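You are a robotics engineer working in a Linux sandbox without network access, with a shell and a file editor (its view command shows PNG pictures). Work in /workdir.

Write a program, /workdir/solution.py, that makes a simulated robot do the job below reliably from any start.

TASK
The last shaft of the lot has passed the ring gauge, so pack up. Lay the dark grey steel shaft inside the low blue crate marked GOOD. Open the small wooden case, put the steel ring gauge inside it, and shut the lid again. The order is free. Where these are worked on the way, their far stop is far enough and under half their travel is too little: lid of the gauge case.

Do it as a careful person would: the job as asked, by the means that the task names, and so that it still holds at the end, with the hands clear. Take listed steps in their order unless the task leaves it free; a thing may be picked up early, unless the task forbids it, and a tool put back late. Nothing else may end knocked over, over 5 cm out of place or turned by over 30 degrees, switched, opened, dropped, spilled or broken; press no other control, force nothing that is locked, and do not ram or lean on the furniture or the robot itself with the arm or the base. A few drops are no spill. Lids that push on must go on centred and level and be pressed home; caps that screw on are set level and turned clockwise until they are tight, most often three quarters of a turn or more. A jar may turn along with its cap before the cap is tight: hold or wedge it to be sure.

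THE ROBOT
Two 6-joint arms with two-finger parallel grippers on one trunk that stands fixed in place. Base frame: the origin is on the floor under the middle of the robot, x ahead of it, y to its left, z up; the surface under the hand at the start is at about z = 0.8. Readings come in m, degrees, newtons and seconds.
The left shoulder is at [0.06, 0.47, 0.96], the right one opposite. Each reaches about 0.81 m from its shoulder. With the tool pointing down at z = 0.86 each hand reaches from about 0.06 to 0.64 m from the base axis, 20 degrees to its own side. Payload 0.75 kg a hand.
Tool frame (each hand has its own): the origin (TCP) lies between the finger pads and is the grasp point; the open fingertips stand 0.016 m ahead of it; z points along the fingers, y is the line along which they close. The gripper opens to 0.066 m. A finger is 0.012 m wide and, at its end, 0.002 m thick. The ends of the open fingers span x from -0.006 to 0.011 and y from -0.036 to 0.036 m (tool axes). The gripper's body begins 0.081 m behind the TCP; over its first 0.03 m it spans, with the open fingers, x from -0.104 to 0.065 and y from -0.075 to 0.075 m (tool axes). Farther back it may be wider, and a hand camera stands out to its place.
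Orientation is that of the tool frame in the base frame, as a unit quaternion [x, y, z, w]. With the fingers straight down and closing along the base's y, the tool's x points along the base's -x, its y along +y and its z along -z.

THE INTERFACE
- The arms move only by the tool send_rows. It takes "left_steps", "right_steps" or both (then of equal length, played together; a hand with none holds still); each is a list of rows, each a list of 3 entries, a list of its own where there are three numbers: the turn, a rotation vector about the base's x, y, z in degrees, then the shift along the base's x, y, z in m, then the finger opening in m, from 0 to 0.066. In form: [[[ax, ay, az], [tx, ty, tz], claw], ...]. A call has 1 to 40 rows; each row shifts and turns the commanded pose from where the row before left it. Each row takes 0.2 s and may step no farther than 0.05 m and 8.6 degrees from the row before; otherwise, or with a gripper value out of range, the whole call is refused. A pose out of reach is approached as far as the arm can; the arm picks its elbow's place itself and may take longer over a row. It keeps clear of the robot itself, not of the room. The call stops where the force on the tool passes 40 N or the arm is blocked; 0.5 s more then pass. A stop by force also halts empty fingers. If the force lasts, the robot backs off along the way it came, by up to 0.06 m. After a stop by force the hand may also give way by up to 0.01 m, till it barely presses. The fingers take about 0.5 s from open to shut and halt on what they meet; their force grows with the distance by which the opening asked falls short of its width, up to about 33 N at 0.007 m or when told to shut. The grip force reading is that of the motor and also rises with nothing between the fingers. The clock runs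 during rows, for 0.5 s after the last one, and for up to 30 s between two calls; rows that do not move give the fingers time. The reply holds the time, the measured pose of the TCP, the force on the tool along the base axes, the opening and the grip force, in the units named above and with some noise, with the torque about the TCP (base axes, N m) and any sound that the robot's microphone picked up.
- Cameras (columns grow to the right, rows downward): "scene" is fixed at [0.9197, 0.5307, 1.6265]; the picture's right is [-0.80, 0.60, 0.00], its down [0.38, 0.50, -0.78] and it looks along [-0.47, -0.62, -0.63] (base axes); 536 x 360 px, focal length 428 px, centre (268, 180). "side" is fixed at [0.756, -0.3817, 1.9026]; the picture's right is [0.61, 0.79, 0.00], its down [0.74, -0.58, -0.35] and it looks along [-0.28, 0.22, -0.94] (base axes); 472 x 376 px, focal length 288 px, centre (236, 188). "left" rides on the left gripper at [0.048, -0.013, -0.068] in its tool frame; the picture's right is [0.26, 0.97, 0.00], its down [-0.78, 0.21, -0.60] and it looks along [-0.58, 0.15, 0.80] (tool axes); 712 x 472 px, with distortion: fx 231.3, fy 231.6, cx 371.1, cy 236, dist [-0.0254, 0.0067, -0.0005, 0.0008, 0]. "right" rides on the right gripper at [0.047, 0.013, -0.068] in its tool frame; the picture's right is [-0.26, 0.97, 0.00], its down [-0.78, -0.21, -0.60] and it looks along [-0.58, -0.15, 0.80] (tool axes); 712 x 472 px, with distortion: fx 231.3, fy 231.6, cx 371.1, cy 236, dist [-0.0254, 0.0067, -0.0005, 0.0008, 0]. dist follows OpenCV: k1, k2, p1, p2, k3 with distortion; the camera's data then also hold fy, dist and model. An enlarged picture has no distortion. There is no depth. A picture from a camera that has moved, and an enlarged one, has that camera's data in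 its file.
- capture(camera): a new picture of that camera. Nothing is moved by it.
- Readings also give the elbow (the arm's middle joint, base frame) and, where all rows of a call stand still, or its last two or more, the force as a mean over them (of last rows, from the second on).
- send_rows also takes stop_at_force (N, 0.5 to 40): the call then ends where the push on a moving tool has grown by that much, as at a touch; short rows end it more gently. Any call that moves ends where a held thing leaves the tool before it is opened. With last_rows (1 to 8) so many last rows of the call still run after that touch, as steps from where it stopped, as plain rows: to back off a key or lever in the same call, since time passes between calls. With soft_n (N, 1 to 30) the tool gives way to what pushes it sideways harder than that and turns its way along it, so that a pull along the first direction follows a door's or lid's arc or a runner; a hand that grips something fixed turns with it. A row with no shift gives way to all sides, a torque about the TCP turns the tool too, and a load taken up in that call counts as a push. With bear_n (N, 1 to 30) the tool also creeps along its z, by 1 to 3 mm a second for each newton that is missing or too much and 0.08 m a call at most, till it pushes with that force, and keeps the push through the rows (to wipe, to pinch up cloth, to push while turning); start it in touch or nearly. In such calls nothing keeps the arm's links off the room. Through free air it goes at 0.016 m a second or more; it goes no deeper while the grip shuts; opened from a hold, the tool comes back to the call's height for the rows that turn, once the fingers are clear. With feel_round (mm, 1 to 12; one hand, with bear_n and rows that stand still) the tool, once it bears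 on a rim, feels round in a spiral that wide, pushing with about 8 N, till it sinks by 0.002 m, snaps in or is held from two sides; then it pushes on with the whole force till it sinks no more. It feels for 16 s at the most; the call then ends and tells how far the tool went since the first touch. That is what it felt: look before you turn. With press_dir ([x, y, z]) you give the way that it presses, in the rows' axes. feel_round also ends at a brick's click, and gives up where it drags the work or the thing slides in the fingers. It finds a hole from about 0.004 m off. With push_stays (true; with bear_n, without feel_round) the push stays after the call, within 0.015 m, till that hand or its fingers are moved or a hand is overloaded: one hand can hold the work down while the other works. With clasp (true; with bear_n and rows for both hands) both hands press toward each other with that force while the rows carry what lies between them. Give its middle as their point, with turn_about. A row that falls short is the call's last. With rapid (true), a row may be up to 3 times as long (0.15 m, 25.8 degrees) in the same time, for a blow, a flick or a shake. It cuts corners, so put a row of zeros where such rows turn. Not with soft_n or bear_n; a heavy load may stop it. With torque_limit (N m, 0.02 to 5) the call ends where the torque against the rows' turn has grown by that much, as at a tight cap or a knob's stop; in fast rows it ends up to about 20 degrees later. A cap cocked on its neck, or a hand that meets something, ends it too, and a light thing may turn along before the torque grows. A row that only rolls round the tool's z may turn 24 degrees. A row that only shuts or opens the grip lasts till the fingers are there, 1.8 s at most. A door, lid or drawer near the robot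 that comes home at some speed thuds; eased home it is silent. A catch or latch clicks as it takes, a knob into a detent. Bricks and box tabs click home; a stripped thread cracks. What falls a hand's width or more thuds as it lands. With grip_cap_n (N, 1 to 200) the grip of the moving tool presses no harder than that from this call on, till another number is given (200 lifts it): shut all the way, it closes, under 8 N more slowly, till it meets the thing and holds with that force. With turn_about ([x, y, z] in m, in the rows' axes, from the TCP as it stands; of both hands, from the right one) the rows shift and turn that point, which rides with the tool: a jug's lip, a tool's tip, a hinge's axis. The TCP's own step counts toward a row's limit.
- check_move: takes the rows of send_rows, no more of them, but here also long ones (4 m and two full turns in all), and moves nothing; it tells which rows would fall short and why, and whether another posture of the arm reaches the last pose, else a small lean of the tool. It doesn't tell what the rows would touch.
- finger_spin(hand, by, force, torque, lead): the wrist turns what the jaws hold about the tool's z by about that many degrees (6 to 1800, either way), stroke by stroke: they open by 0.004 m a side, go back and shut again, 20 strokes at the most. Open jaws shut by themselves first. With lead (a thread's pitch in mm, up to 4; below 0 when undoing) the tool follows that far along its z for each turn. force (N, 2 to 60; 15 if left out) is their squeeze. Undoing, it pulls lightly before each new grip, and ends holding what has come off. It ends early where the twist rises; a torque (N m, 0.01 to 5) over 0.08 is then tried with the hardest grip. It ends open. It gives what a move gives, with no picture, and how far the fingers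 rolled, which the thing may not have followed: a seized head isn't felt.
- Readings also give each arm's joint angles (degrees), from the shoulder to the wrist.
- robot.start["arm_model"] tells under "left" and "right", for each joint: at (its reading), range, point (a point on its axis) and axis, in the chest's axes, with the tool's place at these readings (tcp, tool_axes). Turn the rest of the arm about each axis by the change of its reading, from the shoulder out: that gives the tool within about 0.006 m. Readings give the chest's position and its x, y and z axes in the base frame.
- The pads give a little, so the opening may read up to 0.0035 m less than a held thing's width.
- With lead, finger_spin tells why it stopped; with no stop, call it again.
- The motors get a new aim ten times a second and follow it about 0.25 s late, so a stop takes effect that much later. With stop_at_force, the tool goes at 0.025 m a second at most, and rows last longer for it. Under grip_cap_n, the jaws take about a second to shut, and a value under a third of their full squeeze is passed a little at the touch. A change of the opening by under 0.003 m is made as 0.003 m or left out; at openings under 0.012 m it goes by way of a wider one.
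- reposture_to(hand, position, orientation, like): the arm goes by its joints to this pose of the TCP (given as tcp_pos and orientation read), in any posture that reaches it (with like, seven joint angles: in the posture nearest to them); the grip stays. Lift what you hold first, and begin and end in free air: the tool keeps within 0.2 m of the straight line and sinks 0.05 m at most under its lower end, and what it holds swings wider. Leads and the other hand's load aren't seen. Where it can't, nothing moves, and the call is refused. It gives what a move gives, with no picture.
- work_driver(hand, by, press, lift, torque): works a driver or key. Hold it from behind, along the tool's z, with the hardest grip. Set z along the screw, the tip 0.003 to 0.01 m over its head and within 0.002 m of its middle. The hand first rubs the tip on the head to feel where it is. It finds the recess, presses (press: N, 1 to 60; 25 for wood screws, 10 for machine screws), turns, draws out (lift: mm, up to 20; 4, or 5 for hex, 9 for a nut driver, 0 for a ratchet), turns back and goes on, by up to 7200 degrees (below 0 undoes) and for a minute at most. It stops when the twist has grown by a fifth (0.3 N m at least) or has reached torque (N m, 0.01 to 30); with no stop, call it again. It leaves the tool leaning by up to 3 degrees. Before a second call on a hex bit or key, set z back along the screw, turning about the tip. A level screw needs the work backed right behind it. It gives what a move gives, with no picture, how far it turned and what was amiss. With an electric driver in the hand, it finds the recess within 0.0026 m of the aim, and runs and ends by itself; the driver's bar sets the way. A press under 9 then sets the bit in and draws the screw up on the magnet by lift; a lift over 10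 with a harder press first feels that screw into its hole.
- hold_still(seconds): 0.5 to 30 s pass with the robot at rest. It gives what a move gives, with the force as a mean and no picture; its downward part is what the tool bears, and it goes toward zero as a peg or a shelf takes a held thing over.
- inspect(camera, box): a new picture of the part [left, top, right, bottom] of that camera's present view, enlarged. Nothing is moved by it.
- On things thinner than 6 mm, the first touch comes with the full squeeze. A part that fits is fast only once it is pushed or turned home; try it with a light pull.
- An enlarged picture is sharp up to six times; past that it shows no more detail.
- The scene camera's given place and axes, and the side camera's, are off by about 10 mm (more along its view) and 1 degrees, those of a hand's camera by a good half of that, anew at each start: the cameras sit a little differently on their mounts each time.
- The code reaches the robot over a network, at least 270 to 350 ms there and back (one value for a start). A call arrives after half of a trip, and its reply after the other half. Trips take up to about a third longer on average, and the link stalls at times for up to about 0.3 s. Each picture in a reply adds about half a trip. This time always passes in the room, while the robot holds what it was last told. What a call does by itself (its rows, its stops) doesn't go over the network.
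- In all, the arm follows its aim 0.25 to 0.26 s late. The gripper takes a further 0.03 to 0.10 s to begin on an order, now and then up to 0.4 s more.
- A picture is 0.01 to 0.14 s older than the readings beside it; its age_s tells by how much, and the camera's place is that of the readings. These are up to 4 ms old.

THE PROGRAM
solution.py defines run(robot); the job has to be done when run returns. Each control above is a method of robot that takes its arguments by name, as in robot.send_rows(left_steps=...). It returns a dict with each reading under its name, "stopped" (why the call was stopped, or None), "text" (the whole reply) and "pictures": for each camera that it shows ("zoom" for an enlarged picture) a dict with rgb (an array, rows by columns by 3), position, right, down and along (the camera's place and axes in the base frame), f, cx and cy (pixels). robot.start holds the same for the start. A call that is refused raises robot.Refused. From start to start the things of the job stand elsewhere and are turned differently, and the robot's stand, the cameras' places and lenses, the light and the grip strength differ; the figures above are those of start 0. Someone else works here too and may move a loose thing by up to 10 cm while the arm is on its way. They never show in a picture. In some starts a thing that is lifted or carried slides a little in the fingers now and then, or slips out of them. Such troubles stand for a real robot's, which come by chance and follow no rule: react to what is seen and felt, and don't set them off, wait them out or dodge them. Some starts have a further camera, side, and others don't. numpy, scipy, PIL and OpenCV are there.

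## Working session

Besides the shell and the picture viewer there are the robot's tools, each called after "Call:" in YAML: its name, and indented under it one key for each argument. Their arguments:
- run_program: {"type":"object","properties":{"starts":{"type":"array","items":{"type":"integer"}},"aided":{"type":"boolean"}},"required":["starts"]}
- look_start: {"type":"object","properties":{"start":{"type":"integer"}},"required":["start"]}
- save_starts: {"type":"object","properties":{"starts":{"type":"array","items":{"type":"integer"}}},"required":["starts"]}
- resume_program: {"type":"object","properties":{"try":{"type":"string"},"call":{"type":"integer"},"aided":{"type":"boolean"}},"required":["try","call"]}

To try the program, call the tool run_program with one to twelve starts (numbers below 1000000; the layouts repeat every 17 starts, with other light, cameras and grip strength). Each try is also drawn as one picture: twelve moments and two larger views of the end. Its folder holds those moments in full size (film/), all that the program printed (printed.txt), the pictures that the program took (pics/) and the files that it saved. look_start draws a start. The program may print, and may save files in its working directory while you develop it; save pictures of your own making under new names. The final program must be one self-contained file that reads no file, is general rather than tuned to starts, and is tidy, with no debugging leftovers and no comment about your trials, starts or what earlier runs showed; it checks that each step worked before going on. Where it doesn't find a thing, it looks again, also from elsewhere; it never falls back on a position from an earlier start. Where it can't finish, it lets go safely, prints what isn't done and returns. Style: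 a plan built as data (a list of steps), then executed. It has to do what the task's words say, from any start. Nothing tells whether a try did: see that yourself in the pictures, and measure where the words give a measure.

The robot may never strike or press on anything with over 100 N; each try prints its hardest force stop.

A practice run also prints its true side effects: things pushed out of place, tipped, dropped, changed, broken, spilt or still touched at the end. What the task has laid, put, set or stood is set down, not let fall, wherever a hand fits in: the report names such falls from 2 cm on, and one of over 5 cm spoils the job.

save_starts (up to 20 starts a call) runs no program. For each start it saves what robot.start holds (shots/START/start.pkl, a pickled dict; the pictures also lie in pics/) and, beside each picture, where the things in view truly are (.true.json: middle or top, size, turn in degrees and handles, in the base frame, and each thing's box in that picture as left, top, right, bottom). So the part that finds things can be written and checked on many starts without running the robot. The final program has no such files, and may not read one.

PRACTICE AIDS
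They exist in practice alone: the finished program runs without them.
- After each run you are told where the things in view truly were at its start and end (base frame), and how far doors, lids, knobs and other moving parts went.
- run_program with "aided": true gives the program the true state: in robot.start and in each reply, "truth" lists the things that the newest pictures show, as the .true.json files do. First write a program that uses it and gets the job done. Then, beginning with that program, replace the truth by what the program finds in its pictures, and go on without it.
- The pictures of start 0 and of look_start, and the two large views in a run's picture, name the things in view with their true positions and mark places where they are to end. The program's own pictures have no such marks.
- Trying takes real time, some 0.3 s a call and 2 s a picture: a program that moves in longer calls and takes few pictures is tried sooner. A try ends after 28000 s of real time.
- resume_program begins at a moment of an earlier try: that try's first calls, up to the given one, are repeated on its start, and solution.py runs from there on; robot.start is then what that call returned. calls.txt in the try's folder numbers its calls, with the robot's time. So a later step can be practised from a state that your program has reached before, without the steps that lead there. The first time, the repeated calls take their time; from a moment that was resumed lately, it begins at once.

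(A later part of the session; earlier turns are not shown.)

```bash
cd /workdir && sed -n 520,960p solution.py
```

```text
        self.covariance[slot] = self.covariance[:, slot] = 0
        self.covariance[slot, slot] = np.square(sigmas)

    def loosen(self, key, sigmas):
        self.covariance[self.slots[key], self.slots[key]] += np.square(sigmas)

    def marginal(self, keys):
        slot = np.concatenate([self.slots[key] for key in keys])
        return self.mean[slot], self.covariance[np.ix_(slot, slot)]

    def absorb(self, keys, mean, covariance):
        """Take over a better estimate of some groups, and what follows from it for the others."""
        slot = np.concatenate([self.slots[key] for key in keys])
        old_mean, old_covariance = self.marginal(keys)
        gain = np.linalg.solve(old_covariance, self.covariance[slot]).T
        self.mean = self.mean + gain @ (mean - old_mean)
        self.covariance = self.covariance + gain @ (covariance - old_covariance) @ gain.T


# ---------------------------------------------------------------- the arms
# An aim is a hand's (x, y, z, yaw, roll, pitch). With no angles the fingers point down and close
# along y; pitch leans them ahead, about the line along which they close.

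OPEN = 0.066
DOWN = np.diag([-1.0, 1.0, -1.0])
WRIST = 0.216           # from the fingertips back to the wrist's centre
SPAN = 0.606            # the upper arm and the forearm, which are about equally long
REACH = 0.594           # from the shoulder to the wrist's centre, with a little to spare
TWIST = 160 * DEG       # how far the hand may turn on the wrist
BEND = 8 * DEG          # a wrist that is bent less than this makes the forearm roll over
ROLL = 100 * DEG        # how far the forearm may roll
PLAY = np.radians([[-0.2, -2.0, -0.65, -0.1, -0.2, -0.3],   # by so much a command leads its joint, going
                   [0.2, 0.0, 0.2, 0.1, 0.2, 0.3]])         # one way and the other
STEADY_ERROR = [2 * DEG] * 6 + [0.003] * 3                  # of the joints' readings and the arm's base
DRIFT = np.array([0.08 * DEG] * 6 + [0.0003] * 3)           # how these may change from look to look
POSTURE_ERROR = [0.0012] * 3 + [0.4 * DEG] * 3              # what these leave of the hand's error
GRIPPER = np.vstack([box_edges(low, high) for low, high in (
    ((-0.042, -0.076, -0.116), (0.028, 0.076, -0.090)),     # rail
    ((0.028, -0.025, -0.116), (0.064, 0.025, -0.088)),      # hand camera
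    ((-0.118, -0.027, -0.155), (-0.050, 0.027, -0.113)),    # bracket
    ((-0.035, -0.035, -0.250), (0.035, 0.035, -0.116)))])   # wrist


@dataclass(frozen=True)
class Grip:
    width: tuple    # the least and the greatest opening that tell that the thing is held
    gape: float     # the opening on the way to it
    release: float  # the opening that lets it go


GRIPS = {SHAFT: Grip((0.005, 0.013), 0.044, 0.024),
         RING: Grip((0.0285, 0.035), 0.056, 0.044),
         CASE: Grip((0.024, 0.031), OPEN, 0.055)}


@dataclass(frozen=True)
class Load:
    thing: Thing
    pitch: float        # of the fingers against it
    points: np.ndarray  # its outline in the hand's frame, level and with its ends hanging down a little


def gripper_points(*openings):
    """Points on the gripper's surface at one or more openings, in the hand's frame."""
    opening, depth, ahead, outer, side = grid(openings, np.arange(0, 0.09, 0.008), (0, 1), (0, 1), (-1, 1)).T
    x = np.where(ahead, np.maximum(-0.0055 - 0.38 * depth, -0.032), np.minimum(0.0055 + 0.28 * depth, 0.025))
    y = side * (opening / 2 + outer * np.minimum(0.002 + 0.43 * depth, 0.026))
    return np.vstack([GRIPPER, np.c_[x, y, -depth]])


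def turn_at(aims):
    angles = np.reshape(aims, (-1, 6))[:, 3:] * (1, 1, -1)
    return (Rotation.from_euler("ZXY", angles).as_matrix() @ DOWN).reshape(np.shape(aims)[:-1] + (3, 3))


def carried(aims, points):
    """Where points of the hand's frame lie at each aim."""
    return np.asarray(points) @ np.swapaxes(turn_at(aims), -1, -2) + np.asarray(aims)[..., None, :3]


def backed(aims, distance, aside=0.0):
    """The aims drawn back along the fingers, and aside toward the hand's camera."""
    return np.concatenate([carried(aims, [(aside, 0, -distance)])[..., 0, :], aims[..., 3:]], -1)


def lifted(aims, height):
    return aims + np.array([0, 0, height, 0, 0, 0])


def aims_on(state, aims):
    """Aims given in a thing's frame, in the base frame."""
    yaw, roll, pitch = np.moveaxis(aims[..., 3:], -1, 0)
    angles = np.stack([yaw + state[YAW], roll, pitch + state[TILT] * np.cos(yaw)], -1)
    return np.concatenate([placed(stance(state), aims[..., :3]), angles], -1)


class Arm:
    """One arm: where its hand truly is, and how to get it somewhere."""

    def __init__(self, robot, side, belief):
        self.robot, self.side, self.belief = robot, side, belief
        model = robot.start["arm_model"][side]
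        chest = frame(robot.start["chest position"], np.transpose(robot.start["chest axes"]))
        self.turning = np.any(model["axis"], axis=1)
        self.axes = np.array(model["axis"])[self.turning] @ chest[:3, :3].T
        self.pivots = placed(chest, model["point"])[self.turning]
        self.zero = np.radians(model["at"])[self.turning]
        tool_axes = Rotation.from_matrix(np.transpose(model["tool_axes"])).as_matrix()
        self.home = chest @ frame(model["tcp"], tool_axes) @ TIPS
        self.shoulder = self.pivots[1]
        self.errors = ((side, "steady"), (side, "posture"))
        belief.renew(self.errors[0], 0, STEADY_ERROR)
        belief.renew(self.errors[1], 0, POSTURE_ERROR)
        self.read(robot.start)
        self.lead = PLAY.mean(0)
        self.claw, self.parked = OPEN, False
        self.load = None    # the thing that it holds
        self.stated_mount = self.mount = None   # the camera's pose on the hand: as read, and in truth
        self.field = None   # what the camera sees past the open fingers

    def forward(self, joints):
        """The hand's pose at these joint angles, and how it changes with each."""
        motion, lines = np.eye(4), []
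        for axis, pivot, angle in zip(self.axes, self.pivots, joints - self.zero):
            lines.append((motion[:3, :3] @ axis, placed(motion, pivot)))
            turn = cv2.Rodrigues(axis * angle)[0]
            motion = motion @ frame(pivot - turn @ pivot, turn)
        pose, (axes, pivots) = motion @ self.home, np.swapaxes(lines, 0, 1)
        return pose, np.vstack([np.cross(axes, pose[:3, 3] - pivots).T, axes.T])

    def inverse(self, goal, joints):
        """The joint angles near the given ones that put the hand at a goal."""
        for _ in range(5):
            pose, slopes = self.forward(joints)
            joints = joints + np.linalg.solve(slopes.T @ slopes + 1e-5 * np.eye(6), slopes.T @ difference(goal, pose))
        return joints

    def read(self, reply):
        tool = frame(reply[self.side + "_tcp_pos"], Rotation.from_quat(reply[self.side + "_orientation"]).as_matrix())
        self.joints = self.inverse(tool @ TIPS, np.radians(reply[self.side + "_joint angles"])[self.turning])
        self.opening = reply[self.side + "_opening"]

    def hand(self, errors=None):
        """The hand's true pose, given the errors of the readings."""
        errors = self.belief.marginal(self.errors)[0] if errors is None else errors
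        return shifted(self.forward(self.joints + errors[:6])[0], errors[9:15] + np.r_[errors[6:9], 0, 0, 0])

    def joints_for(self, aim, near):
        """What the joints read when the hand truly is at an aim."""
        errors = self.belief.marginal(self.errors)[0]
        goal = shifted(frame(aim[:3], turn_at(aim)), -errors[9:15] - np.r_[errors[6:9], 0, 0, 0])
        return self.inverse(goal, near + errors[:6]) - errors[:6]

    def aim(self):
        hand = self.hand()
        return np.r_[hand[:3, 3], Rotation.from_matrix(hand[:3, :3] @ DOWN).as_euler("ZXY") * (1, 1, -1)]

    def wrist(self, aims):
        """For each aim, the wrist's place from the shoulder, and the direction of the arm's plane."""
        wrist = backed(aims, WRIST)[..., :3] - self.shoulder
        return wrist, np.arctan2(wrist[..., 1], wrist[..., 0])

    def strain(self, aims):
        """How awkward each aim is for this arm; infinite where it is out of reach."""
        flat = np.reshape(aims, (-1, 6))
        wrist, azimuth = self.wrist(flat)
        stretch = np.linalg.norm(wrist, axis=1)
        droop = np.arccos(np.minimum(stretch / SPAN, 1)) - np.arcsin(wrist[:, 2] / stretch)
        forearm = Rotation.from_euler("ZY", np.c_[azimuth, droop])
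        fingers = Rotation.from_euler("ZXY", flat[:, 3:] * (1, 1, -1) + (0, 0, np.pi / 2))
        roll, bend, twist = np.abs((forearm.inv() * fingers).as_euler("XYX")).T
        cost = ((np.hypot(flat[:, 4], flat[:, 5]) / (25 * DEG)) ** 2 + 8 * ramp(stretch, 0.54, REACH) ** 2
                + 3 * ramp(bend, 2.5 * BEND, BEND) ** 2 + 2 * (roll / ROLL) ** 8 + 0.3 * (twist / TWIST) ** 2)
        reached = (stretch < REACH) & (roll < ROLL) & (bend > BEND) & (twist < TWIST)
        return np.where(reached, cost, np.inf).reshape(np.shape(aims)[:-1])

    def way(self, *corners):
        """Short steps along straight lines from aim to aim, drawn in where they are out of reach."""
        corners = np.array(corners)
        azimuth = self.wrist(corners)[1]
        corners[:, 3] = azimuth + wrapped(corners[:, 3] - azimuth)
        steps = []
        for start, end in zip(corners, corners[1:]):
            count = max(np.linalg.norm((end - start)[:3]) / 0.02, np.linalg.norm((end - start)[3:]) / (5 * DEG))
            steps.extend(np.linspace(start, end, int(count) + 2)[1:])
        steps = np.array(steps)
        wrist = self.wrist(steps)[0]
        allowed = np.sqrt(np.maximum((REACH + 0.002) ** 2 - wrist[:, 2] ** 2, 0))
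        steps[:, :2] -= wrist[:, :2] * np.maximum(1 - allowed / np.linalg.norm(wrist[:, :2], axis=1), 0)[:, None]
        return steps

    def tool(self, joints):
        return self.forward(joints)[0] @ np.linalg.inv(TIPS)

    def rows_between(self, start, end):
        """The rows that change the commanded pose as much as the tool's between two postures."""
        change = difference(self.tool(end), self.tool(start))
        shift, turn, elbow = np.linalg.norm(change[:3]), np.linalg.norm(change[3:]), abs(end - start)[2]
        count = int(max(shift / 0.045, turn / (8 * DEG), elbow / (6 * DEG))) + 1
        return [[np.degrees(change[3:] / count).tolist(), (change[:3] / count).tolist(), self.claw]] * count

    def send(self, rows, **options):
        """Send rows and a last one that stands still; returns why the robot stopped, if it did."""
        rows = rows + [[[0, 0, 0], [0, 0, 0], self.claw]]
        for first in range(0, len(rows), 40):
            reply = self.robot.send_rows(**{self.side + "_steps": rows[first:first + 40]}, **options)
            self.read(reply)
            if reply["stopped"]:
                self.lead = np.zeros(6)
                return reply["stopped"]
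        return None

    def follow(self, aims, **options):
        """Move through aims, leading each joint by its play; returns why the robot stopped, if it did."""
        joints, rows = self.joints, []
        for aim in self.way(self.aim(), *aims):
            ahead = self.joints_for(aim, joints)
            lead = np.clip(self.lead + 15 * (ahead - joints), *PLAY)
            rows += self.rows_between(joints + self.lead, ahead + lead)
            joints, self.lead = ahead, lead
        self.parked = False
        stopped = self.send(rows, **options)
        if self.load and not self.holds(self.load.thing):
            raise Trouble(f"the {self.load.thing.name} slipped out of the fingers")
        return stopped

    def move(self, *aims, within=0.006):
        """Move through aims, and go on till the fingertips are near enough to the last one.

        A stop right at that aim is let pass: friction alone can bring one on in an outstretched arm."""
        for _ in range(3):
            stopped = self.follow(aims)
            aims = self.way(aims[-1], aims[-1])
            miss = self.aim()[:3] - aims[-1, :3]
            if stopped or np.linalg.norm(miss / within) < 1:
                break
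        if np.linalg.norm(miss) > (0.01 if stopped else 0.04):
            raise Trouble(f"the {self.side} hand did not get there ({stopped or 'out of reach'})")

    def unroll(self):
        """If the forearm has rolled over, go up into free air and take the usual posture again."""
        if abs(self.joints[3]) > ROLL + 20 * DEG:
            self.follow([lifted(self.aim(), 0.12)])
            self.read(self.robot.reposture_to(
                hand=self.side, position=self.aim()[:3].tolist(),
                orientation=Rotation.from_matrix(DOWN).as_quat().tolist(),
                like=self.robot.start[self.side + "_joint angles"]))
            self.lead = np.zeros(6)

    def grip(self, opening, force=200):
        """Take all strain off the joints, then set the fingers."""
        rows = self.rows_between(self.joints + self.lead, self.joints + PLAY.mean(0))
        self.lead, self.claw = PLAY.mean(0), opening
        self.send(rows, grip_cap_n=force)

    def holds(self, thing):
        return GRIPS[thing].width[0] < self.opening < GRIPS[thing].width[1]

    def calibrate(self):
        """Find how the camera truly sits on the hand, at a place where the fingers stand out."""
        fits = []
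        while len(fits) < 4 and not any(share > 0.9 for _, share in fits):
            if fits:
                self.move(self.aim() + (0.03, 0, 0.02, 0, 0, 8 * DEG), within=0.02)
            picture = self.robot.capture(camera=self.side)["pictures"][self.side]
            self.stated_mount = np.linalg.inv(self.forward(self.joints)[0]) @ camera_pose(picture)
            fits.append(fit_mount(View(picture, self.stated_mount), self.stated_mount, self.opening))
        self.mount = max(fits, key=lambda fit: fit[1])[0]
        self.field = View(picture, self.mount)
        self.field.hide_fingers(np.eye(4), OPEN)

    def unseen(self, aims, points):
        """For each aim, the share of some points that are out of the picture or behind the fingers."""
        in_hand = (points - aims[:, None, :3]) @ turn_at(aims)
        clear = cv2.erode(np.pad(self.field.clear[1:-1, 1:-1], 1), np.ones((41, 41), np.uint8))
        return 1 - sample(clear, self.field.pixels(in_hand)).mean(1)

    def view(self):
        """A new picture from the hand's camera, without the fingers and their load."""
        picture = self.robot.capture(camera=self.side)["pictures"][self.side]
        self.joints = self.inverse(camera_pose(picture) @ np.linalg.inv(self.stated_mount), self.joints)
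        view = View(picture, self.hand() @ self.mount)
        view.hide_fingers(self.hand(), self.opening)
        if self.load:
            points = self.load.points[local(self.mount, self.load.points)[:, 2] > 0.01]
            view.hide(view.pixels(points, self.mount))
        return view


# ---------------------------------------------------------------- what is known of the bench

BENCH_SOLID = (np.eye(4), (-1, -2, 0), (2, 2, BENCH - 0.006))


class Scene:
    """Where the things are, as far as the cameras have shown."""

    def __init__(self):
        self.belief = Belief()
        self.seen = set()       # the pairs of an arm and a thing that its camera has measured
        self.unsettled = set()  # the things that have fallen, or whose lid has been worked

    def __contains__(self, thing):
        return thing in self.belief

    def __getitem__(self, thing):
        """A thing's state; all zeros if it is unknown, and for None, which stands for the bench."""
        return self.belief[thing] if thing in self else np.zeros(6)

    def expect(self, thing, state, belief=None):
        """Note roughly where a thing is."""
        state = np.r_[state[:RISE], max(state[RISE], self.floor(thing, state)), state[TILT]]
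        play = np.multiply(thing.play, thing in self.unsettled and (thing is CASE or self.is_propped(thing, state)))
        (belief or self.belief).renew(thing, state, np.r_[0.03, 0.03, 0 if thing is RING else 0.2, play] + 1e-4)

    def doubt(self, arm):
        """Take the estimate of an arm less on trust."""
        self.belief.loosen(arm.errors[0], 6 * DRIFT)

    def holder_at(self, spot):
        """The crate or the case, if the spot lies within its walls."""
        for holder, (half_size, _) in INSIDES.items():
            if holder in self and (np.abs(local(stance(self[holder]), np.r_[spot[:2], 0])[:2]) < half_size).all():
                return holder
        return None

    def floor(self, thing, spot):
        """How far above the bench a thing rests at this spot."""
        holder = self.holder_at(spot) if thing in (SHAFT, RING) else None
        return INSIDES[holder][1] if holder else 0.0

    def is_propped(self, thing, state):
        """Whether a thing in this state lies on something, instead of flat on the floor under it."""
        return state[RISE] > self.floor(thing, state) + 0.005 or abs(state[TILT]) > 3 * DEG

    def gape(self, thing):
        """How wide the fingers open to take a thing; there is less room in a holder."""
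        return GRIPS[thing].release if self.floor(thing, self[thing]) else GRIPS[thing].gape

    def obstacles(self, without=None, lid=None):
        """The boxes to keep clear of, but for one thing's, and with the lid at its own or another angle."""
        boxes = [BENCH_SOLID]
        for thing in THINGS:
            if thing in self and thing is not without:
                solids = thing.solids(self[thing][LID] if lid is None else lid)
                boxes += [(stance(self[thing]) @ pose, low, high) for pose, low, high in solids]
        return boxes

    def measure(self, arm, view, thing, guess=None):
        """Fit a thing's outline in a hand's view: where it is believed to be, or else near a guess.

        Returns the share of the outline that fits, and the belief that follows from the fit."""
        def corners(values):
            state = values[-7:-1]
            return [placed(stance(state), part) for part in thing.parts(state[LID])]

        def outline(values):
            weights = silhouette(corners(values), (arm.hand(values) @ arm.mount)[:3, 3])
            return weights[:, weights[0] @ np.vstack(thing.parts(0))[:, 2] > thing.skirt]

        def locate(values, weights):
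            return local(arm.hand(values) @ arm.mount, weights @ np.vstack(corners(values)))

        belief, keys = self.belief.copy(), (*arm.errors, thing, "bias")
        belief.loosen(arm.errors[0], DRIFT)
        if guess is not None:
            self.expect(thing, guess, belief)
            if (arm, thing) in self.seen:   # either the thing has moved or the arm's estimate is off
                belief.loosen(arm.errors[0], 6 * DRIFT)
        belief.renew(arm.errors[1], 0, POSTURE_ERROR)
        belief.renew("bias", 0, [1.0])
        values, covariance, share = fit_outline(
            view, view.contrast(thing.colour), outline, locate, belief.marginal(keys), thing.slack)
        belief.absorb(keys, values, covariance)
        if thing is CASE:
            camera = arm.hand(values) @ arm.mount
            share *= view.explained(thing.colour, [local(camera, part) for part in corners(values)])
        return share, belief

    def likely_states(self, thing, spot, in_doubt):
        """The states in which a thing may lie at a spot."""
        postures = [(LID_SHUT, self.floor(thing, spot), 0)]
        if thing in self.unsettled:
            postures = [self[thing][LID:]] + ([*postures, *thing.postures] if in_doubt else [])
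        return [np.r_[spot[:2], self[thing][YAW], posture] for posture in postures]

    def guesses(self, view, thing, spot, in_doubt):
        """The states from which to fit a thing that is sought round a spot."""
        if thing in self:
            yield self[thing]
        for like in self.likely_states(thing, spot, in_doubt):
            score, state = search(view, thing, (spot[:2] - 0.15, spot[:2] + 0.15), like)
            if score > 0.3:
                yield state

    def look(self, arm, thing, spot, in_doubt=False):
        """Seek a thing round a spot with a hand's camera and measure it; tells whether it is there."""
        view = arm.view()
        fits = [self.measure(arm, view, thing)] if (arm, thing) in self.seen else []
        if not fits or fits[0][0] < 0.85:
            fits += [self.measure(arm, view, thing, guess) for guess in self.guesses(view, thing, spot, in_doubt)]
        if thing is CASE and in_doubt:      # when it is shut, only its tab tells its front from its back
            fits += [self.measure(arm, view, thing, belief[thing] + (0, 0, np.pi, 0, 0, 0))
                     for share, belief in fits if share > 0.5 and belief[thing][LID] < 10 * DEG]
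        best = max((share for share, _ in fits), default=0)
        if best < 0.65:
            return False
        self.belief.adopt(next(belief for share, belief in fits if share > best - 0.04))
        self.seen.add((arm, thing))
        return True

    def survey(self, views, thing):
        """The states in which the fixed cameras see a thing, the likeliest first."""
        hits = [search(view, thing, thing.area, like)
                for view in views for like in self.likely_states(thing, thing.area[0], in_doubt=True)]
        return [state for score, state in sorted(hits, key=lambda hit: -hit[0]) if score > 0.35]


# ---------------------------------------------------------------- choosing the hand's aims

PITCHES = np.radians([0, 10, -10, 15, 20, -20, 25, 30, 35, 40, 45])
GRASP_HEIGHT = 0.005                        # the middle of the shaft and of the ring
SAG = 0.22                                  # the slope to which a load may tip between the fingers
RELAY_COST = 3.0                            # of setting a thing down on the way, to take it anew
PINCH = np.array([0.056, 0.0, 0.023])       # where the fingers pinch the tab, in the lid's frame
PINCH_DEPTH = 0.006                         # how far the fingertips reach past that point
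STEEP = 62 * DEG                            # beyond this angle the hand turns with the lid
HALTS = np.radians([76, 83, 90])            # where the lid may be let go for a new grip


def cost_of(plan):
    return plan[0]


def choose(arm, options, openings, obstacles, extra=0.0):
    """The cost and the number of the best option; each is a list of aims that the hand has to take."""
    def crowding(aims, points):
        wanted = 0.003 - 0.25 * np.maximum(points[:, 2], -0.1)
        room = (clearance(carried(aims, points), obstacles) / wanted).min((-2, -1))
        return np.where(room > 0.2, 10 * np.maximum(1 - room, 0) ** 2, np.inf)
```

```bash
cd /workdir && sed -n 960,1380p solution.py
```

```text
    points, costs, best = gripper_points(*openings), arm.strain(options).max(1) + extra, (np.inf, 0)
    if costs.min() < np.inf:
        cheapest = np.argsort(costs)[:min(4000, np.isfinite(costs).sum())]
        at_least = costs[cheapest] + crowding(options[cheapest, :1], points[::7])
        for bound, k in sorted(zip(at_least, cheapest))[:300]:
            if bound < best[0]:
                best = min(best, (costs[k] + crowding(options[k], points), k))
    return best


def choose_grasp(scene, arm, thing, pitch):
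    """The cost of taking the shaft or the ring by its middle at this pitch, and the aim in its frame."""
    yaws = (0, np.pi) if thing is SHAFT else np.arange(0, 360, 10) * DEG
    aims = backed(grid([0], [0], [GRASP_HEIGHT], yaws, np.arange(-30, 31, 5) * DEG, [pitch]), -GRASP_HEIGHT)
    options = aims_on(scene[thing], np.stack([aims, backed(aims, 0.04), lifted(aims, 0.06)], 1))
    openings = scene.gape(thing), GRIPS[thing].width[1]
    cost, k = choose(arm, options, openings, scene.obstacles(without=thing), 2 * np.abs(aims[:, 4]) / (5 * DEG))
    return cost, aims[k]


def berths_in_crate(pitch):
    aims = grid(np.arange(-0.06, 0.02, 0.005), np.arange(-0.06, 0.061, 0.01), [CRATE_FLOOR + GRASP_HEIGHT],
                np.arange(-55, 56, 5) * DEG, np.arange(-30, 31, 5) * DEG, [pitch])
    ends = np.abs(aims[:, :2]) + SHAFT_LENGTH / 2 * np.abs([np.cos(aims[:, 3]), np.sin(aims[:, 3])]).T
    fits = (CRATE_INNER - ends).min(1) > 0.016
    spare = (CRATE_INNER - ends - (0.03, 0)).min(1)     # other shafts lie along an end wall
    extra = 3 * ramp(spare, 0.04, 0.015) ** 2 + 8 * ramp(spare, 0.015, -0.01) + (aims[:, 4] / (25 * DEG)) ** 2
    return aims[fits], extra[fits]


def berths_in_case(pitch):
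    aims = grid((0.002, 0.008), (-0.02, 0, 0.02), [CASE_FLOOR + GRASP_HEIGHT], np.arange(0, 360, 15) * DEG,
                np.radians([-10, 0, 10]), pitch + np.radians([-10, 0, 10]))
    return aims, (aims[:, 1] / 0.04) ** 2 + (np.hypot(aims[:, 4], aims[:, 5] - pitch) / (10 * DEG)) ** 2


def berths_on_bench(scene, taker, thing, pitch):
    """Free places from which an arm can take the thing on."""
    aims = grid(np.arange(0.33, 0.46, 0.025), np.arange(-0.3, 0.301, 0.025), [GRASP_HEIGHT],
                np.arange(0, 360, 30) * DEG, [0], [0])
    covered = carried(lifted(aims, BENCH), box_edges(*thing.solids(0)[0][1:], spacing=0.03))
    room = clearance(covered, scene.obstacles(without=thing)[1:]).min(1)
    away = np.linalg.norm(aims[:, :2] - taker.shoulder[:2], axis=1)
    aims[:, 5] = pitch
    return aims, 10 * ramp(room, 0.07, 0.02) + 4 * ramp(away, 0.45, 0.65) + 10 * ramp(covered[..., 0].min(1), 0.3, 0.27)


def choose_berth(scene, arm, thing, pitch, holder, taker=None):
    """The cost of leaving a thing in a holder, or else on the bench for an arm to take, and the aim there."""
    middles, extra = (berths_in_crate(pitch) if holder is CRATE else
                      berths_in_case(pitch) if holder is CASE else berths_on_bench(scene, taker or arm, thing, pitch))
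    aims = backed(middles, -GRASP_HEIGHT)
    options = aims_on(scene[holder], np.stack([aims, lifted(aims, 0.03), lifted(aims, 0.06)], 1))
    cost, k = choose(arm, options, [GRIPS[thing].release], scene.obstacles(without=thing), extra)
    return cost, aims[k]


def choose_route(scene, arms, thing, holder):
    """The arm that takes a thing, its pitch, and where it leaves it: in the holder, or on the bench for an arm."""
    @cache
    def berth(arm, pitch, *place):
        return choose_berth(scene, arm, thing, pitch, *place)[0]

    onward, taker = min(((RELAY_COST + (pitch / (25 * DEG)) ** 2 + berth(arm, pitch, holder), arm)
                         for arm, pitch in product(arms, PITCHES)), key=cost_of)
    routes = []
    for arm, pitch in product(arms, PITCHES):
        grasp = choose_grasp(scene, arm, thing, pitch)[0]
        if grasp < np.inf:
            routes.append((grasp + berth(arm, pitch, holder), arm, pitch, (holder, None)))
            if onward < berth(arm, pitch, holder):
                routes.append((grasp + onward + berth(arm, pitch, None, taker), arm, pitch, (None, taker)))
    cost, *route = min(routes, key=cost_of, default=[np.inf])
    if cost == np.inf:
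        raise Trouble(f"the {thing.name} is out of reach")
    return route


def stroke(state, end, attitude, pinch=PINCH):
    """The lid's angles from a state to an end, and the aims in the case's frame that hold its tab there.

    The fingers close on the tab's sides, so that it can turn between them as on a pivot. Where the
    lid stands steep, the pivot's friction would drag the light case along, so the hand turns with
    the lid. A push along the lid would tip the case up, so the hand draws on it a little."""
    start, (yaw, roll, lean) = np.clip(state[LID], LID_SHUT, LID_OPEN), attitude
    angles = np.linspace(start, end, int(abs(end - start) / (13 * DEG)) + 2)
    arc = np.array([placed(swing(angle), pinch) for angle in angles])
    arc[1:, 2] += 0.0015 * ramp(angles[1:], 30 * DEG, 50 * DEG)
    if end < start:
        arc[1:, 0] += 0.007 * ramp(angles[1:], 80 * DEG, 55 * DEG) * ramp(angles[1:], 5 * DEG, 30 * DEG)
    pitch = (lean + np.maximum(angles - STEEP, 0)) * np.cos(yaw)
    return angles, backed(np.stack(np.broadcast_arrays(*arc.T, yaw, roll, pitch), -1), -PINCH_DEPTH)


def choose_swing(scene, arms, goal):
    """The arm that swings the lid toward a goal, the angle to which it takes it, and its attitude.

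    The stroke ends at a halt on the way if the wrist cannot turn with the lid so far in one go."""
    state, obstacles, strokes = scene[CASE], scene.obstacles(lid=LID_SHUT), []
    halts = [halt for halt in HALTS if min(state[LID], goal) + 8 * DEG < halt < max(state[LID], goal) - 8 * DEG]
    attitudes = grid((0, np.pi), np.radians([-10, 0, 10]), np.arange(-70, 41, 3) * DEG)
    for arm, end in product(arms, [goal, *halts]):
        paths = stroke(state, end, attitudes.T[..., None])[1]
        options = aims_on(state, np.concatenate([paths, backed(paths[:, [0, -1]], 0.03)], 1))
        rest = 2 * (end != goal) + abs(max(goal, STEEP) - max(end, STEEP)) / (10 * DEG)
        cost, k = choose(arm, options, [GRIPS[CASE].release], obstacles, rest + (attitudes[:, 1] / (5 * DEG)) ** 2)
        strokes.append((cost, arm, end, attitudes[k]))
    cost, *choice = min(strokes, key=cost_of)
    if cost == np.inf:
        raise Trouble("the lid is out of reach")
    return choice


def choose_outlook(scene, arm, thing, state):
    """An aim from which the hand's camera sees a thing in this state, if there is one."""
    azimuth = np.arctan2(*(state[:2] - arm.shoulder[:2])[::-1])
    yaws, pitches = azimuth + np.radians([0, -30, 30, -60, 60]), np.arange(0, 60, 4) * DEG
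    turns = grid(state[:1], state[1:2], [BENCH], yaws, [0], pitches)
    steps = grid(thing.sight + np.array([0, 0.04]), (-0.02, 0.01, 0.04, 0.07, 0.14, 0.2))
    aims = np.vstack([backed(turns, *step) for step in steps])
    eyes, target = carried(aims, [arm.mount[:3, 3]]), placed(stance(state), thing.height * UP)
    sight_lines = target + np.linspace(0.15, 1, 20)[:, None] * (eyes - target)
    extra = (8 * ramp(clearance(sight_lines, scene.obstacles(without=thing)).min(1), 0.02, 0)
             + 8 * arm.unseen(aims, placed(stance(state), np.vstack(thing.parts(state[LID]))))
             + 20 * np.linalg.norm(eyes[:, 0] - target, axis=1))
    cost, k = choose(arm, aims[:, None], [OPEN], scene.obstacles(without=arm.load and arm.load.thing), extra)
    return aims[k] if cost < np.inf else None


# ---------------------------------------------------------------- the job

class Job:
    def __init__(self, robot):
        self.robot, self.scene = robot, Scene()
        self.arms = [Arm(robot, side, self.scene.belief) for side in ("left", "right")]
        self.destination = None     # of the thing that is being carried: its holder, or who takes it on

    # -------- moving

    def cross(self, arm, goal, within):
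        """Go up, across and down, as low as clears everything."""
        arm.unroll()
        start, obstacles = arm.aim(), self.scene.obstacles(without=arm.load and arm.load.thing)
        points = np.vstack([gripper_points(arm.claw)] + ([arm.load.points] if arm.load else []))
        for height in max(start[2], goal[2]) + np.arange(0, 0.25, 0.015):
            above = [lifted(aim, height - aim[2]) for aim in (start, goal)]
            if clearance(carried(arm.way(*above), points), obstacles).min() > 0.022:
                break
        arm.move(*above, goal, within=within)

    def park(self, arm):
        """Take a hand to its own side, out of the way of the other hand and the fixed cameras."""
        if not arm.parked:
            pitch = arm.load.pitch if arm.load else 0
            self.cross(arm, np.array([0.33, 0.9 * arm.shoulder[1], BENCH + 0.2, 0, 0, pitch]), 0.03)
            arm.parked = True

    def travel(self, arm, goal, within=0.006):
        for other in self.arms:
            if other is not arm:
                self.park(other)
        self.cross(arm, goal, within)

    def lower(self, arm, aim, floor):
        """Go down gently to an aim; if that is near the floor under it, till the hand or its load touches."""
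        gap = carried(aim, gripper_points(arm.opening))[:, 2].min() - BENCH - floor
        aim = lifted(aim, max(-gap, 0))
        arm.move(lifted(aim, 0.014), within=(0.004, 0.004, 0.012))
        for depth in (0.004, 0.008, 0.012) if gap < 0.01 else (0,):
            stopped = arm.follow([lifted(aim, -depth)], stop_at_force=15)
            height = arm.aim()[2] - aim[2]
            if height < 0.007 and (stopped or height > 0.0025 - depth):
                return
        if height > 0.007:
            raise Trouble(f"the {arm.side} hand did not get down")

    # -------- seeing

    def fixed_views(self):
        for arm in self.arms:
            self.park(arm)
        pictures = [self.robot.capture(camera=name)["pictures"][name]
                    for name in ("scene", "side") if name in self.robot.start["pictures"]]
        return [View(picture, camera_pose(picture)) for picture in pictures]

    def spots(self, thing):
        """Where to seek a thing: where it was, where the fixed cameras see it, then all over."""
        if thing in self.scene:
            yield self.scene[thing]
        yield from self.scene.survey(self.fixed_views(), thing)[:2]
        yield from grid(*(np.arange(low + 0.16, high, 0.2) for low, high in zip(*thing.area)), *[[0]] * 4)

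    def look_from_aside(self, arm, thing):
        """See a thing from either side as well, which tells its height."""
        here, pose = arm.aim(), stance(self.scene[thing])
        distance = np.linalg.norm(placed(arm.hand(), arm.mount[:3, 3]) - pose[:3, 3])
        step = np.r_[0.15 * distance * pose[:3, 1], 0, 0, 0]
        for aside in (here + step, here - step):
            if choose(arm, aside[None, None], [arm.claw], self.scene.obstacles())[0] < np.inf:
                arm.move(aside)
                self.scene.look(arm, thing, self.scene[thing])

    def find(self, thing, arm=None):
        """Seek a thing and measure it, with this arm or the nearest; returns the arm."""
        for spot in self.spots(thing):
            looker = arm or min(self.arms, key=lambda arm: np.linalg.norm(arm.shoulder[:2] - spot[:2]))
            outlook = choose_outlook(self.scene, looker, thing, spot)
            if outlook is not None:
                self.travel(looker, outlook, 0.02)
                if not looker.load and looker.claw < OPEN:
                    looker.grip(OPEN)
                if self.scene.look(looker, thing, spot, in_doubt=True):
                    if self.scene.is_propped(thing, self.scene[thing]):
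                        self.look_from_aside(looker, thing)
                    return looker
        raise Missing(f"the {thing.name} was not found")

    def close_in(self, arm, thing, stations):
        """Go from aim to aim in a thing's frame, and measure the thing anew at each."""
        for k, station in enumerate(stations):
            state = self.scene[thing]
            if k == 0:
                self.travel(arm, aims_on(state, station))
            else:
                arm.move(aims_on(state, station))
            if not self.scene.look(arm, thing, state):
                self.scene.doubt(arm)
                raise Trouble(f"the {thing.name} is not where it was")
            moved = difference(stance(self.scene[thing]), stance(state))
            if np.linalg.norm(moved[:3]) > 0.025 or np.linalg.norm(moved[3:]) > 12 * DEG:
                raise Trouble(f"the {thing.name} has been moved")

    # -------- handling

    def pick(self, arm, thing, pitch):
        """Grasp a thing and lift it a little."""
        cost, aim = choose_grasp(self.scene, arm, thing, pitch)
        if cost == np.inf:
            raise Trouble(f"the {thing.name} is out of reach")
        arm.grip(self.scene.gape(thing))
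        self.close_in(arm, thing, [backed(aim, 0.05), backed(aim, 0.02)])
        state = self.scene[thing]
        self.lower(arm, aims_on(state, aim), self.scene.floor(thing, state))
        arm.grip(0)
        if not arm.holds(thing):
            self.scene.doubt(arm)
            raise Trouble(f"the fingers missed the {thing.name}")
        level = box_edges(*thing.solids(0)[0][1:])
        hanging = level - SAG * np.abs(level[:, :1]) * UP
        arm.load = Load(thing, pitch, local(arm.hand(), placed(stance(state), np.vstack([level, hanging]))))
        self.scene.unsettled.discard(thing)
        arm.move(lifted(arm.aim(), 0.03), within=0.02)

    def put(self, arm, holder=None, taker=None):
        """Set the load down in a holder, or else on the bench for an arm to take."""
        thing = arm.load.thing
        if holder is CASE or (holder and (arm, holder) not in self.scene.seen):
            self.find(holder, arm)
        cost, aim = choose_berth(self.scene, arm, thing, arm.load.pitch, holder, taker)
        if cost == np.inf:
            self.destination = (None, None)
            raise Trouble(f"there is no place within reach for the {thing.name}")
        if holder:
            self.close_in(arm, holder, [lifted(aim, 0.045) if holder is CASE else aim + (-0.16, 0, 0.115, 0, 0, 0)])
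        there = aims_on(self.scene[holder], aim)
        self.travel(arm, lifted(there, 0.03), 0.015)
        self.lower(arm, there, self.scene.floor(thing, there))
        self.let_go(arm)

    def let_go(self, arm):
        """Open the fingers, note where their load is, and draw the hand back."""
        load, arm.load, aim = arm.load, None, arm.aim()
        if load:
            self.scene.expect(load.thing, np.r_[carried(aim, load.points).mean(0)[:2], aim[3], 0, 0, 0])
        arm.grip(GRIPS[load.thing].release if load else max(arm.claw, min(arm.opening + 0.02, OPEN)))
        arm.move(lifted(arm.aim(), 0.05), within=0.02)

    # -------- the steps and their checks

    def set_up(self):
        for arm in self.arms:
            self.park(arm)
            arm.calibrate()

    def is_set_up(self):
        return all(arm.field for arm in self.arms)

    def look_around(self):
        views = self.fixed_views()
        for thing in THINGS:
            for state in self.scene.survey(views, thing)[:1]:
                self.scene.expect(thing, state)
        self.find(CRATE)

    def knows_the_crate(self):
        return any(thing is CRATE for _, thing in self.scene.seen)

    def carrier(self, thing):
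        return next((arm for arm in self.arms if arm.load and arm.load.thing is thing), None)

    def transfer(self, thing, holder):
        """Take a thing into its holder, or else to a place from where that can be done."""
        arm = self.carrier(thing)
        if arm is None:
            arm, pitch, self.destination = choose_route(self.scene, self.arms, thing, holder)
            for part in (self.destination[0], thing):
                if part and (arm, part) not in self.scene.seen:
                    self.find(part, arm)
            if STAND in self.scene and (arm, STAND) not in self.scene.seen:
                if np.linalg.norm(self.scene[STAND][:2] - self.scene[thing][:2]) < 0.22:
                    self.scene.look(arm, STAND, self.scene[STAND])
            self.pick(arm, thing, pitch)
        self.put(arm, *self.destination)

    def is_inside(self, thing, holder):
        """Whether a thing lies flat on the floor of a holder."""
        if self.carrier(thing):
            return False
        arm = self.find(thing)
        if self.scene.holder_at(self.scene[thing]) is holder:
            self.find(holder, arm)
        state = self.scene[thing]
        return self.scene.holder_at(state) is holder and not self.scene.is_propped(thing, state)

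    def swing_lid(self, goal):
        """Pinch the tab and lead the lid toward a goal, as far as one stroke goes."""
        arm, end, attitude = choose_swing(self.scene, self.arms, max(goal, 2 * DEG))
        if (arm, CASE) not in self.scene.seen:
            self.find(CASE, arm)
        arm.grip(GRIPS[CASE].gape)
        first = stroke(self.scene[CASE], end, attitude)[1][0]
        self.close_in(arm, CASE, [backed(first, 0.05), backed(first, 0.02)])
        state = self.scene[CASE]
        angles, path = stroke(state, end, attitude)
        arm.move(aims_on(state, path[0]), within=0.0015)
        arm.grip(0, force=5)
        self.scene.unsettled.add(CASE)
        pinch = local(stance(state) @ swing(angles[0]), backed(arm.aim(), PINCH_DEPTH)[:3])
        for angle, aim in zip(angles[1:], aims_on(state, stroke(state, end, attitude, pinch)[1][1:])):
            if not arm.holds(CASE) or arm.follow([aim]):
                break
            self.scene.expect(CASE, np.r_[state[:LID], angle, 0, 0])
        arm.grip(GRIPS[CASE].release)
        arm.move(backed(arm.aim(), 0.04), within=0.02)

    def lid_is(self, goal):
        self.find(CASE)
        return abs(self.scene[CASE][LID] - goal) < (3.5 if goal == LID_SHUT else 12) * DEG

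    def withdraw(self):
        for arm in self.arms:
            self.park(arm)

    def hands_are_clear(self):
        return all(arm.parked for arm in self.arms)

    # -------- trouble

    def recover(self, give_up=False):
        """Get each hand that is at work into free air; giving up, it first sets its load down."""
        self.scene.seen.clear()
        for arm in self.arms:
            if arm.load and not arm.holds(arm.load.thing):
                self.scene.unsettled.add(arm.load.thing)
                self.let_go(arm)
            elif arm.load and give_up:
                self.put(arm)
            elif arm.load:
                arm.move(lifted(arm.aim(), 0.02), within=0.02)
            elif not arm.parked:
                self.let_go(arm)


@dataclass(frozen=True)
class Step:
    words: str
    act: Callable           # does it
    is_done: Callable       # looks whether it is done
    arguments: tuple = ()
    needs: str = None       # the step without which it makes no sense


PLAN = [
    Step("set up the cameras", Job.set_up, Job.is_set_up),
    Step("look over the bench", Job.look_around, Job.knows_the_crate, needs="set up the cameras"),
    Step("lay the shaft in the crate", Job.transfer, Job.is_inside, (SHAFT, CRATE), needs="look over the bench"),
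    Step("open the case", Job.swing_lid, Job.lid_is, (LID_OPEN,), needs="set up the cameras"),
    Step("put the ring gauge in the case", Job.transfer, Job.is_inside, (RING, CASE), needs="open the case"),
    Step("shut the case", Job.swing_lid, Job.lid_is, (LID_SHUT,), needs="open the case"),
    Step("draw the hands back", Job.withdraw, Job.hands_are_clear),
]
TRIES = 8


def execute(job, step):
    """Work at a step till it is seen to be done; tells whether it is."""
    troubles = (Trouble, job.robot.Refused, ValueError, cv2.error)  # the last two: a fit that has gone astray
    for tries_left in range(TRIES, -1, -1):
        try:
            if step.is_done(job, *step.arguments):
                return True
            if tries_left:
                step.act(job, *step.arguments)
        except troubles as trouble:
            print(f"{step.words}: {trouble}")
            with suppress(*troubles):
                job.recover()
            if isinstance(trouble, Missing):
                break
    with suppress(*troubles):
        job.recover(give_up=True)
    return False


def run(robot):
    job, undone = Job(robot), []
    for step in PLAN:
        if step.needs in undone or not execute(job, step):
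            undone.append(step.words)
    print("Not done: " + "; ".join(undone) if undone else "All is packed up.")
```

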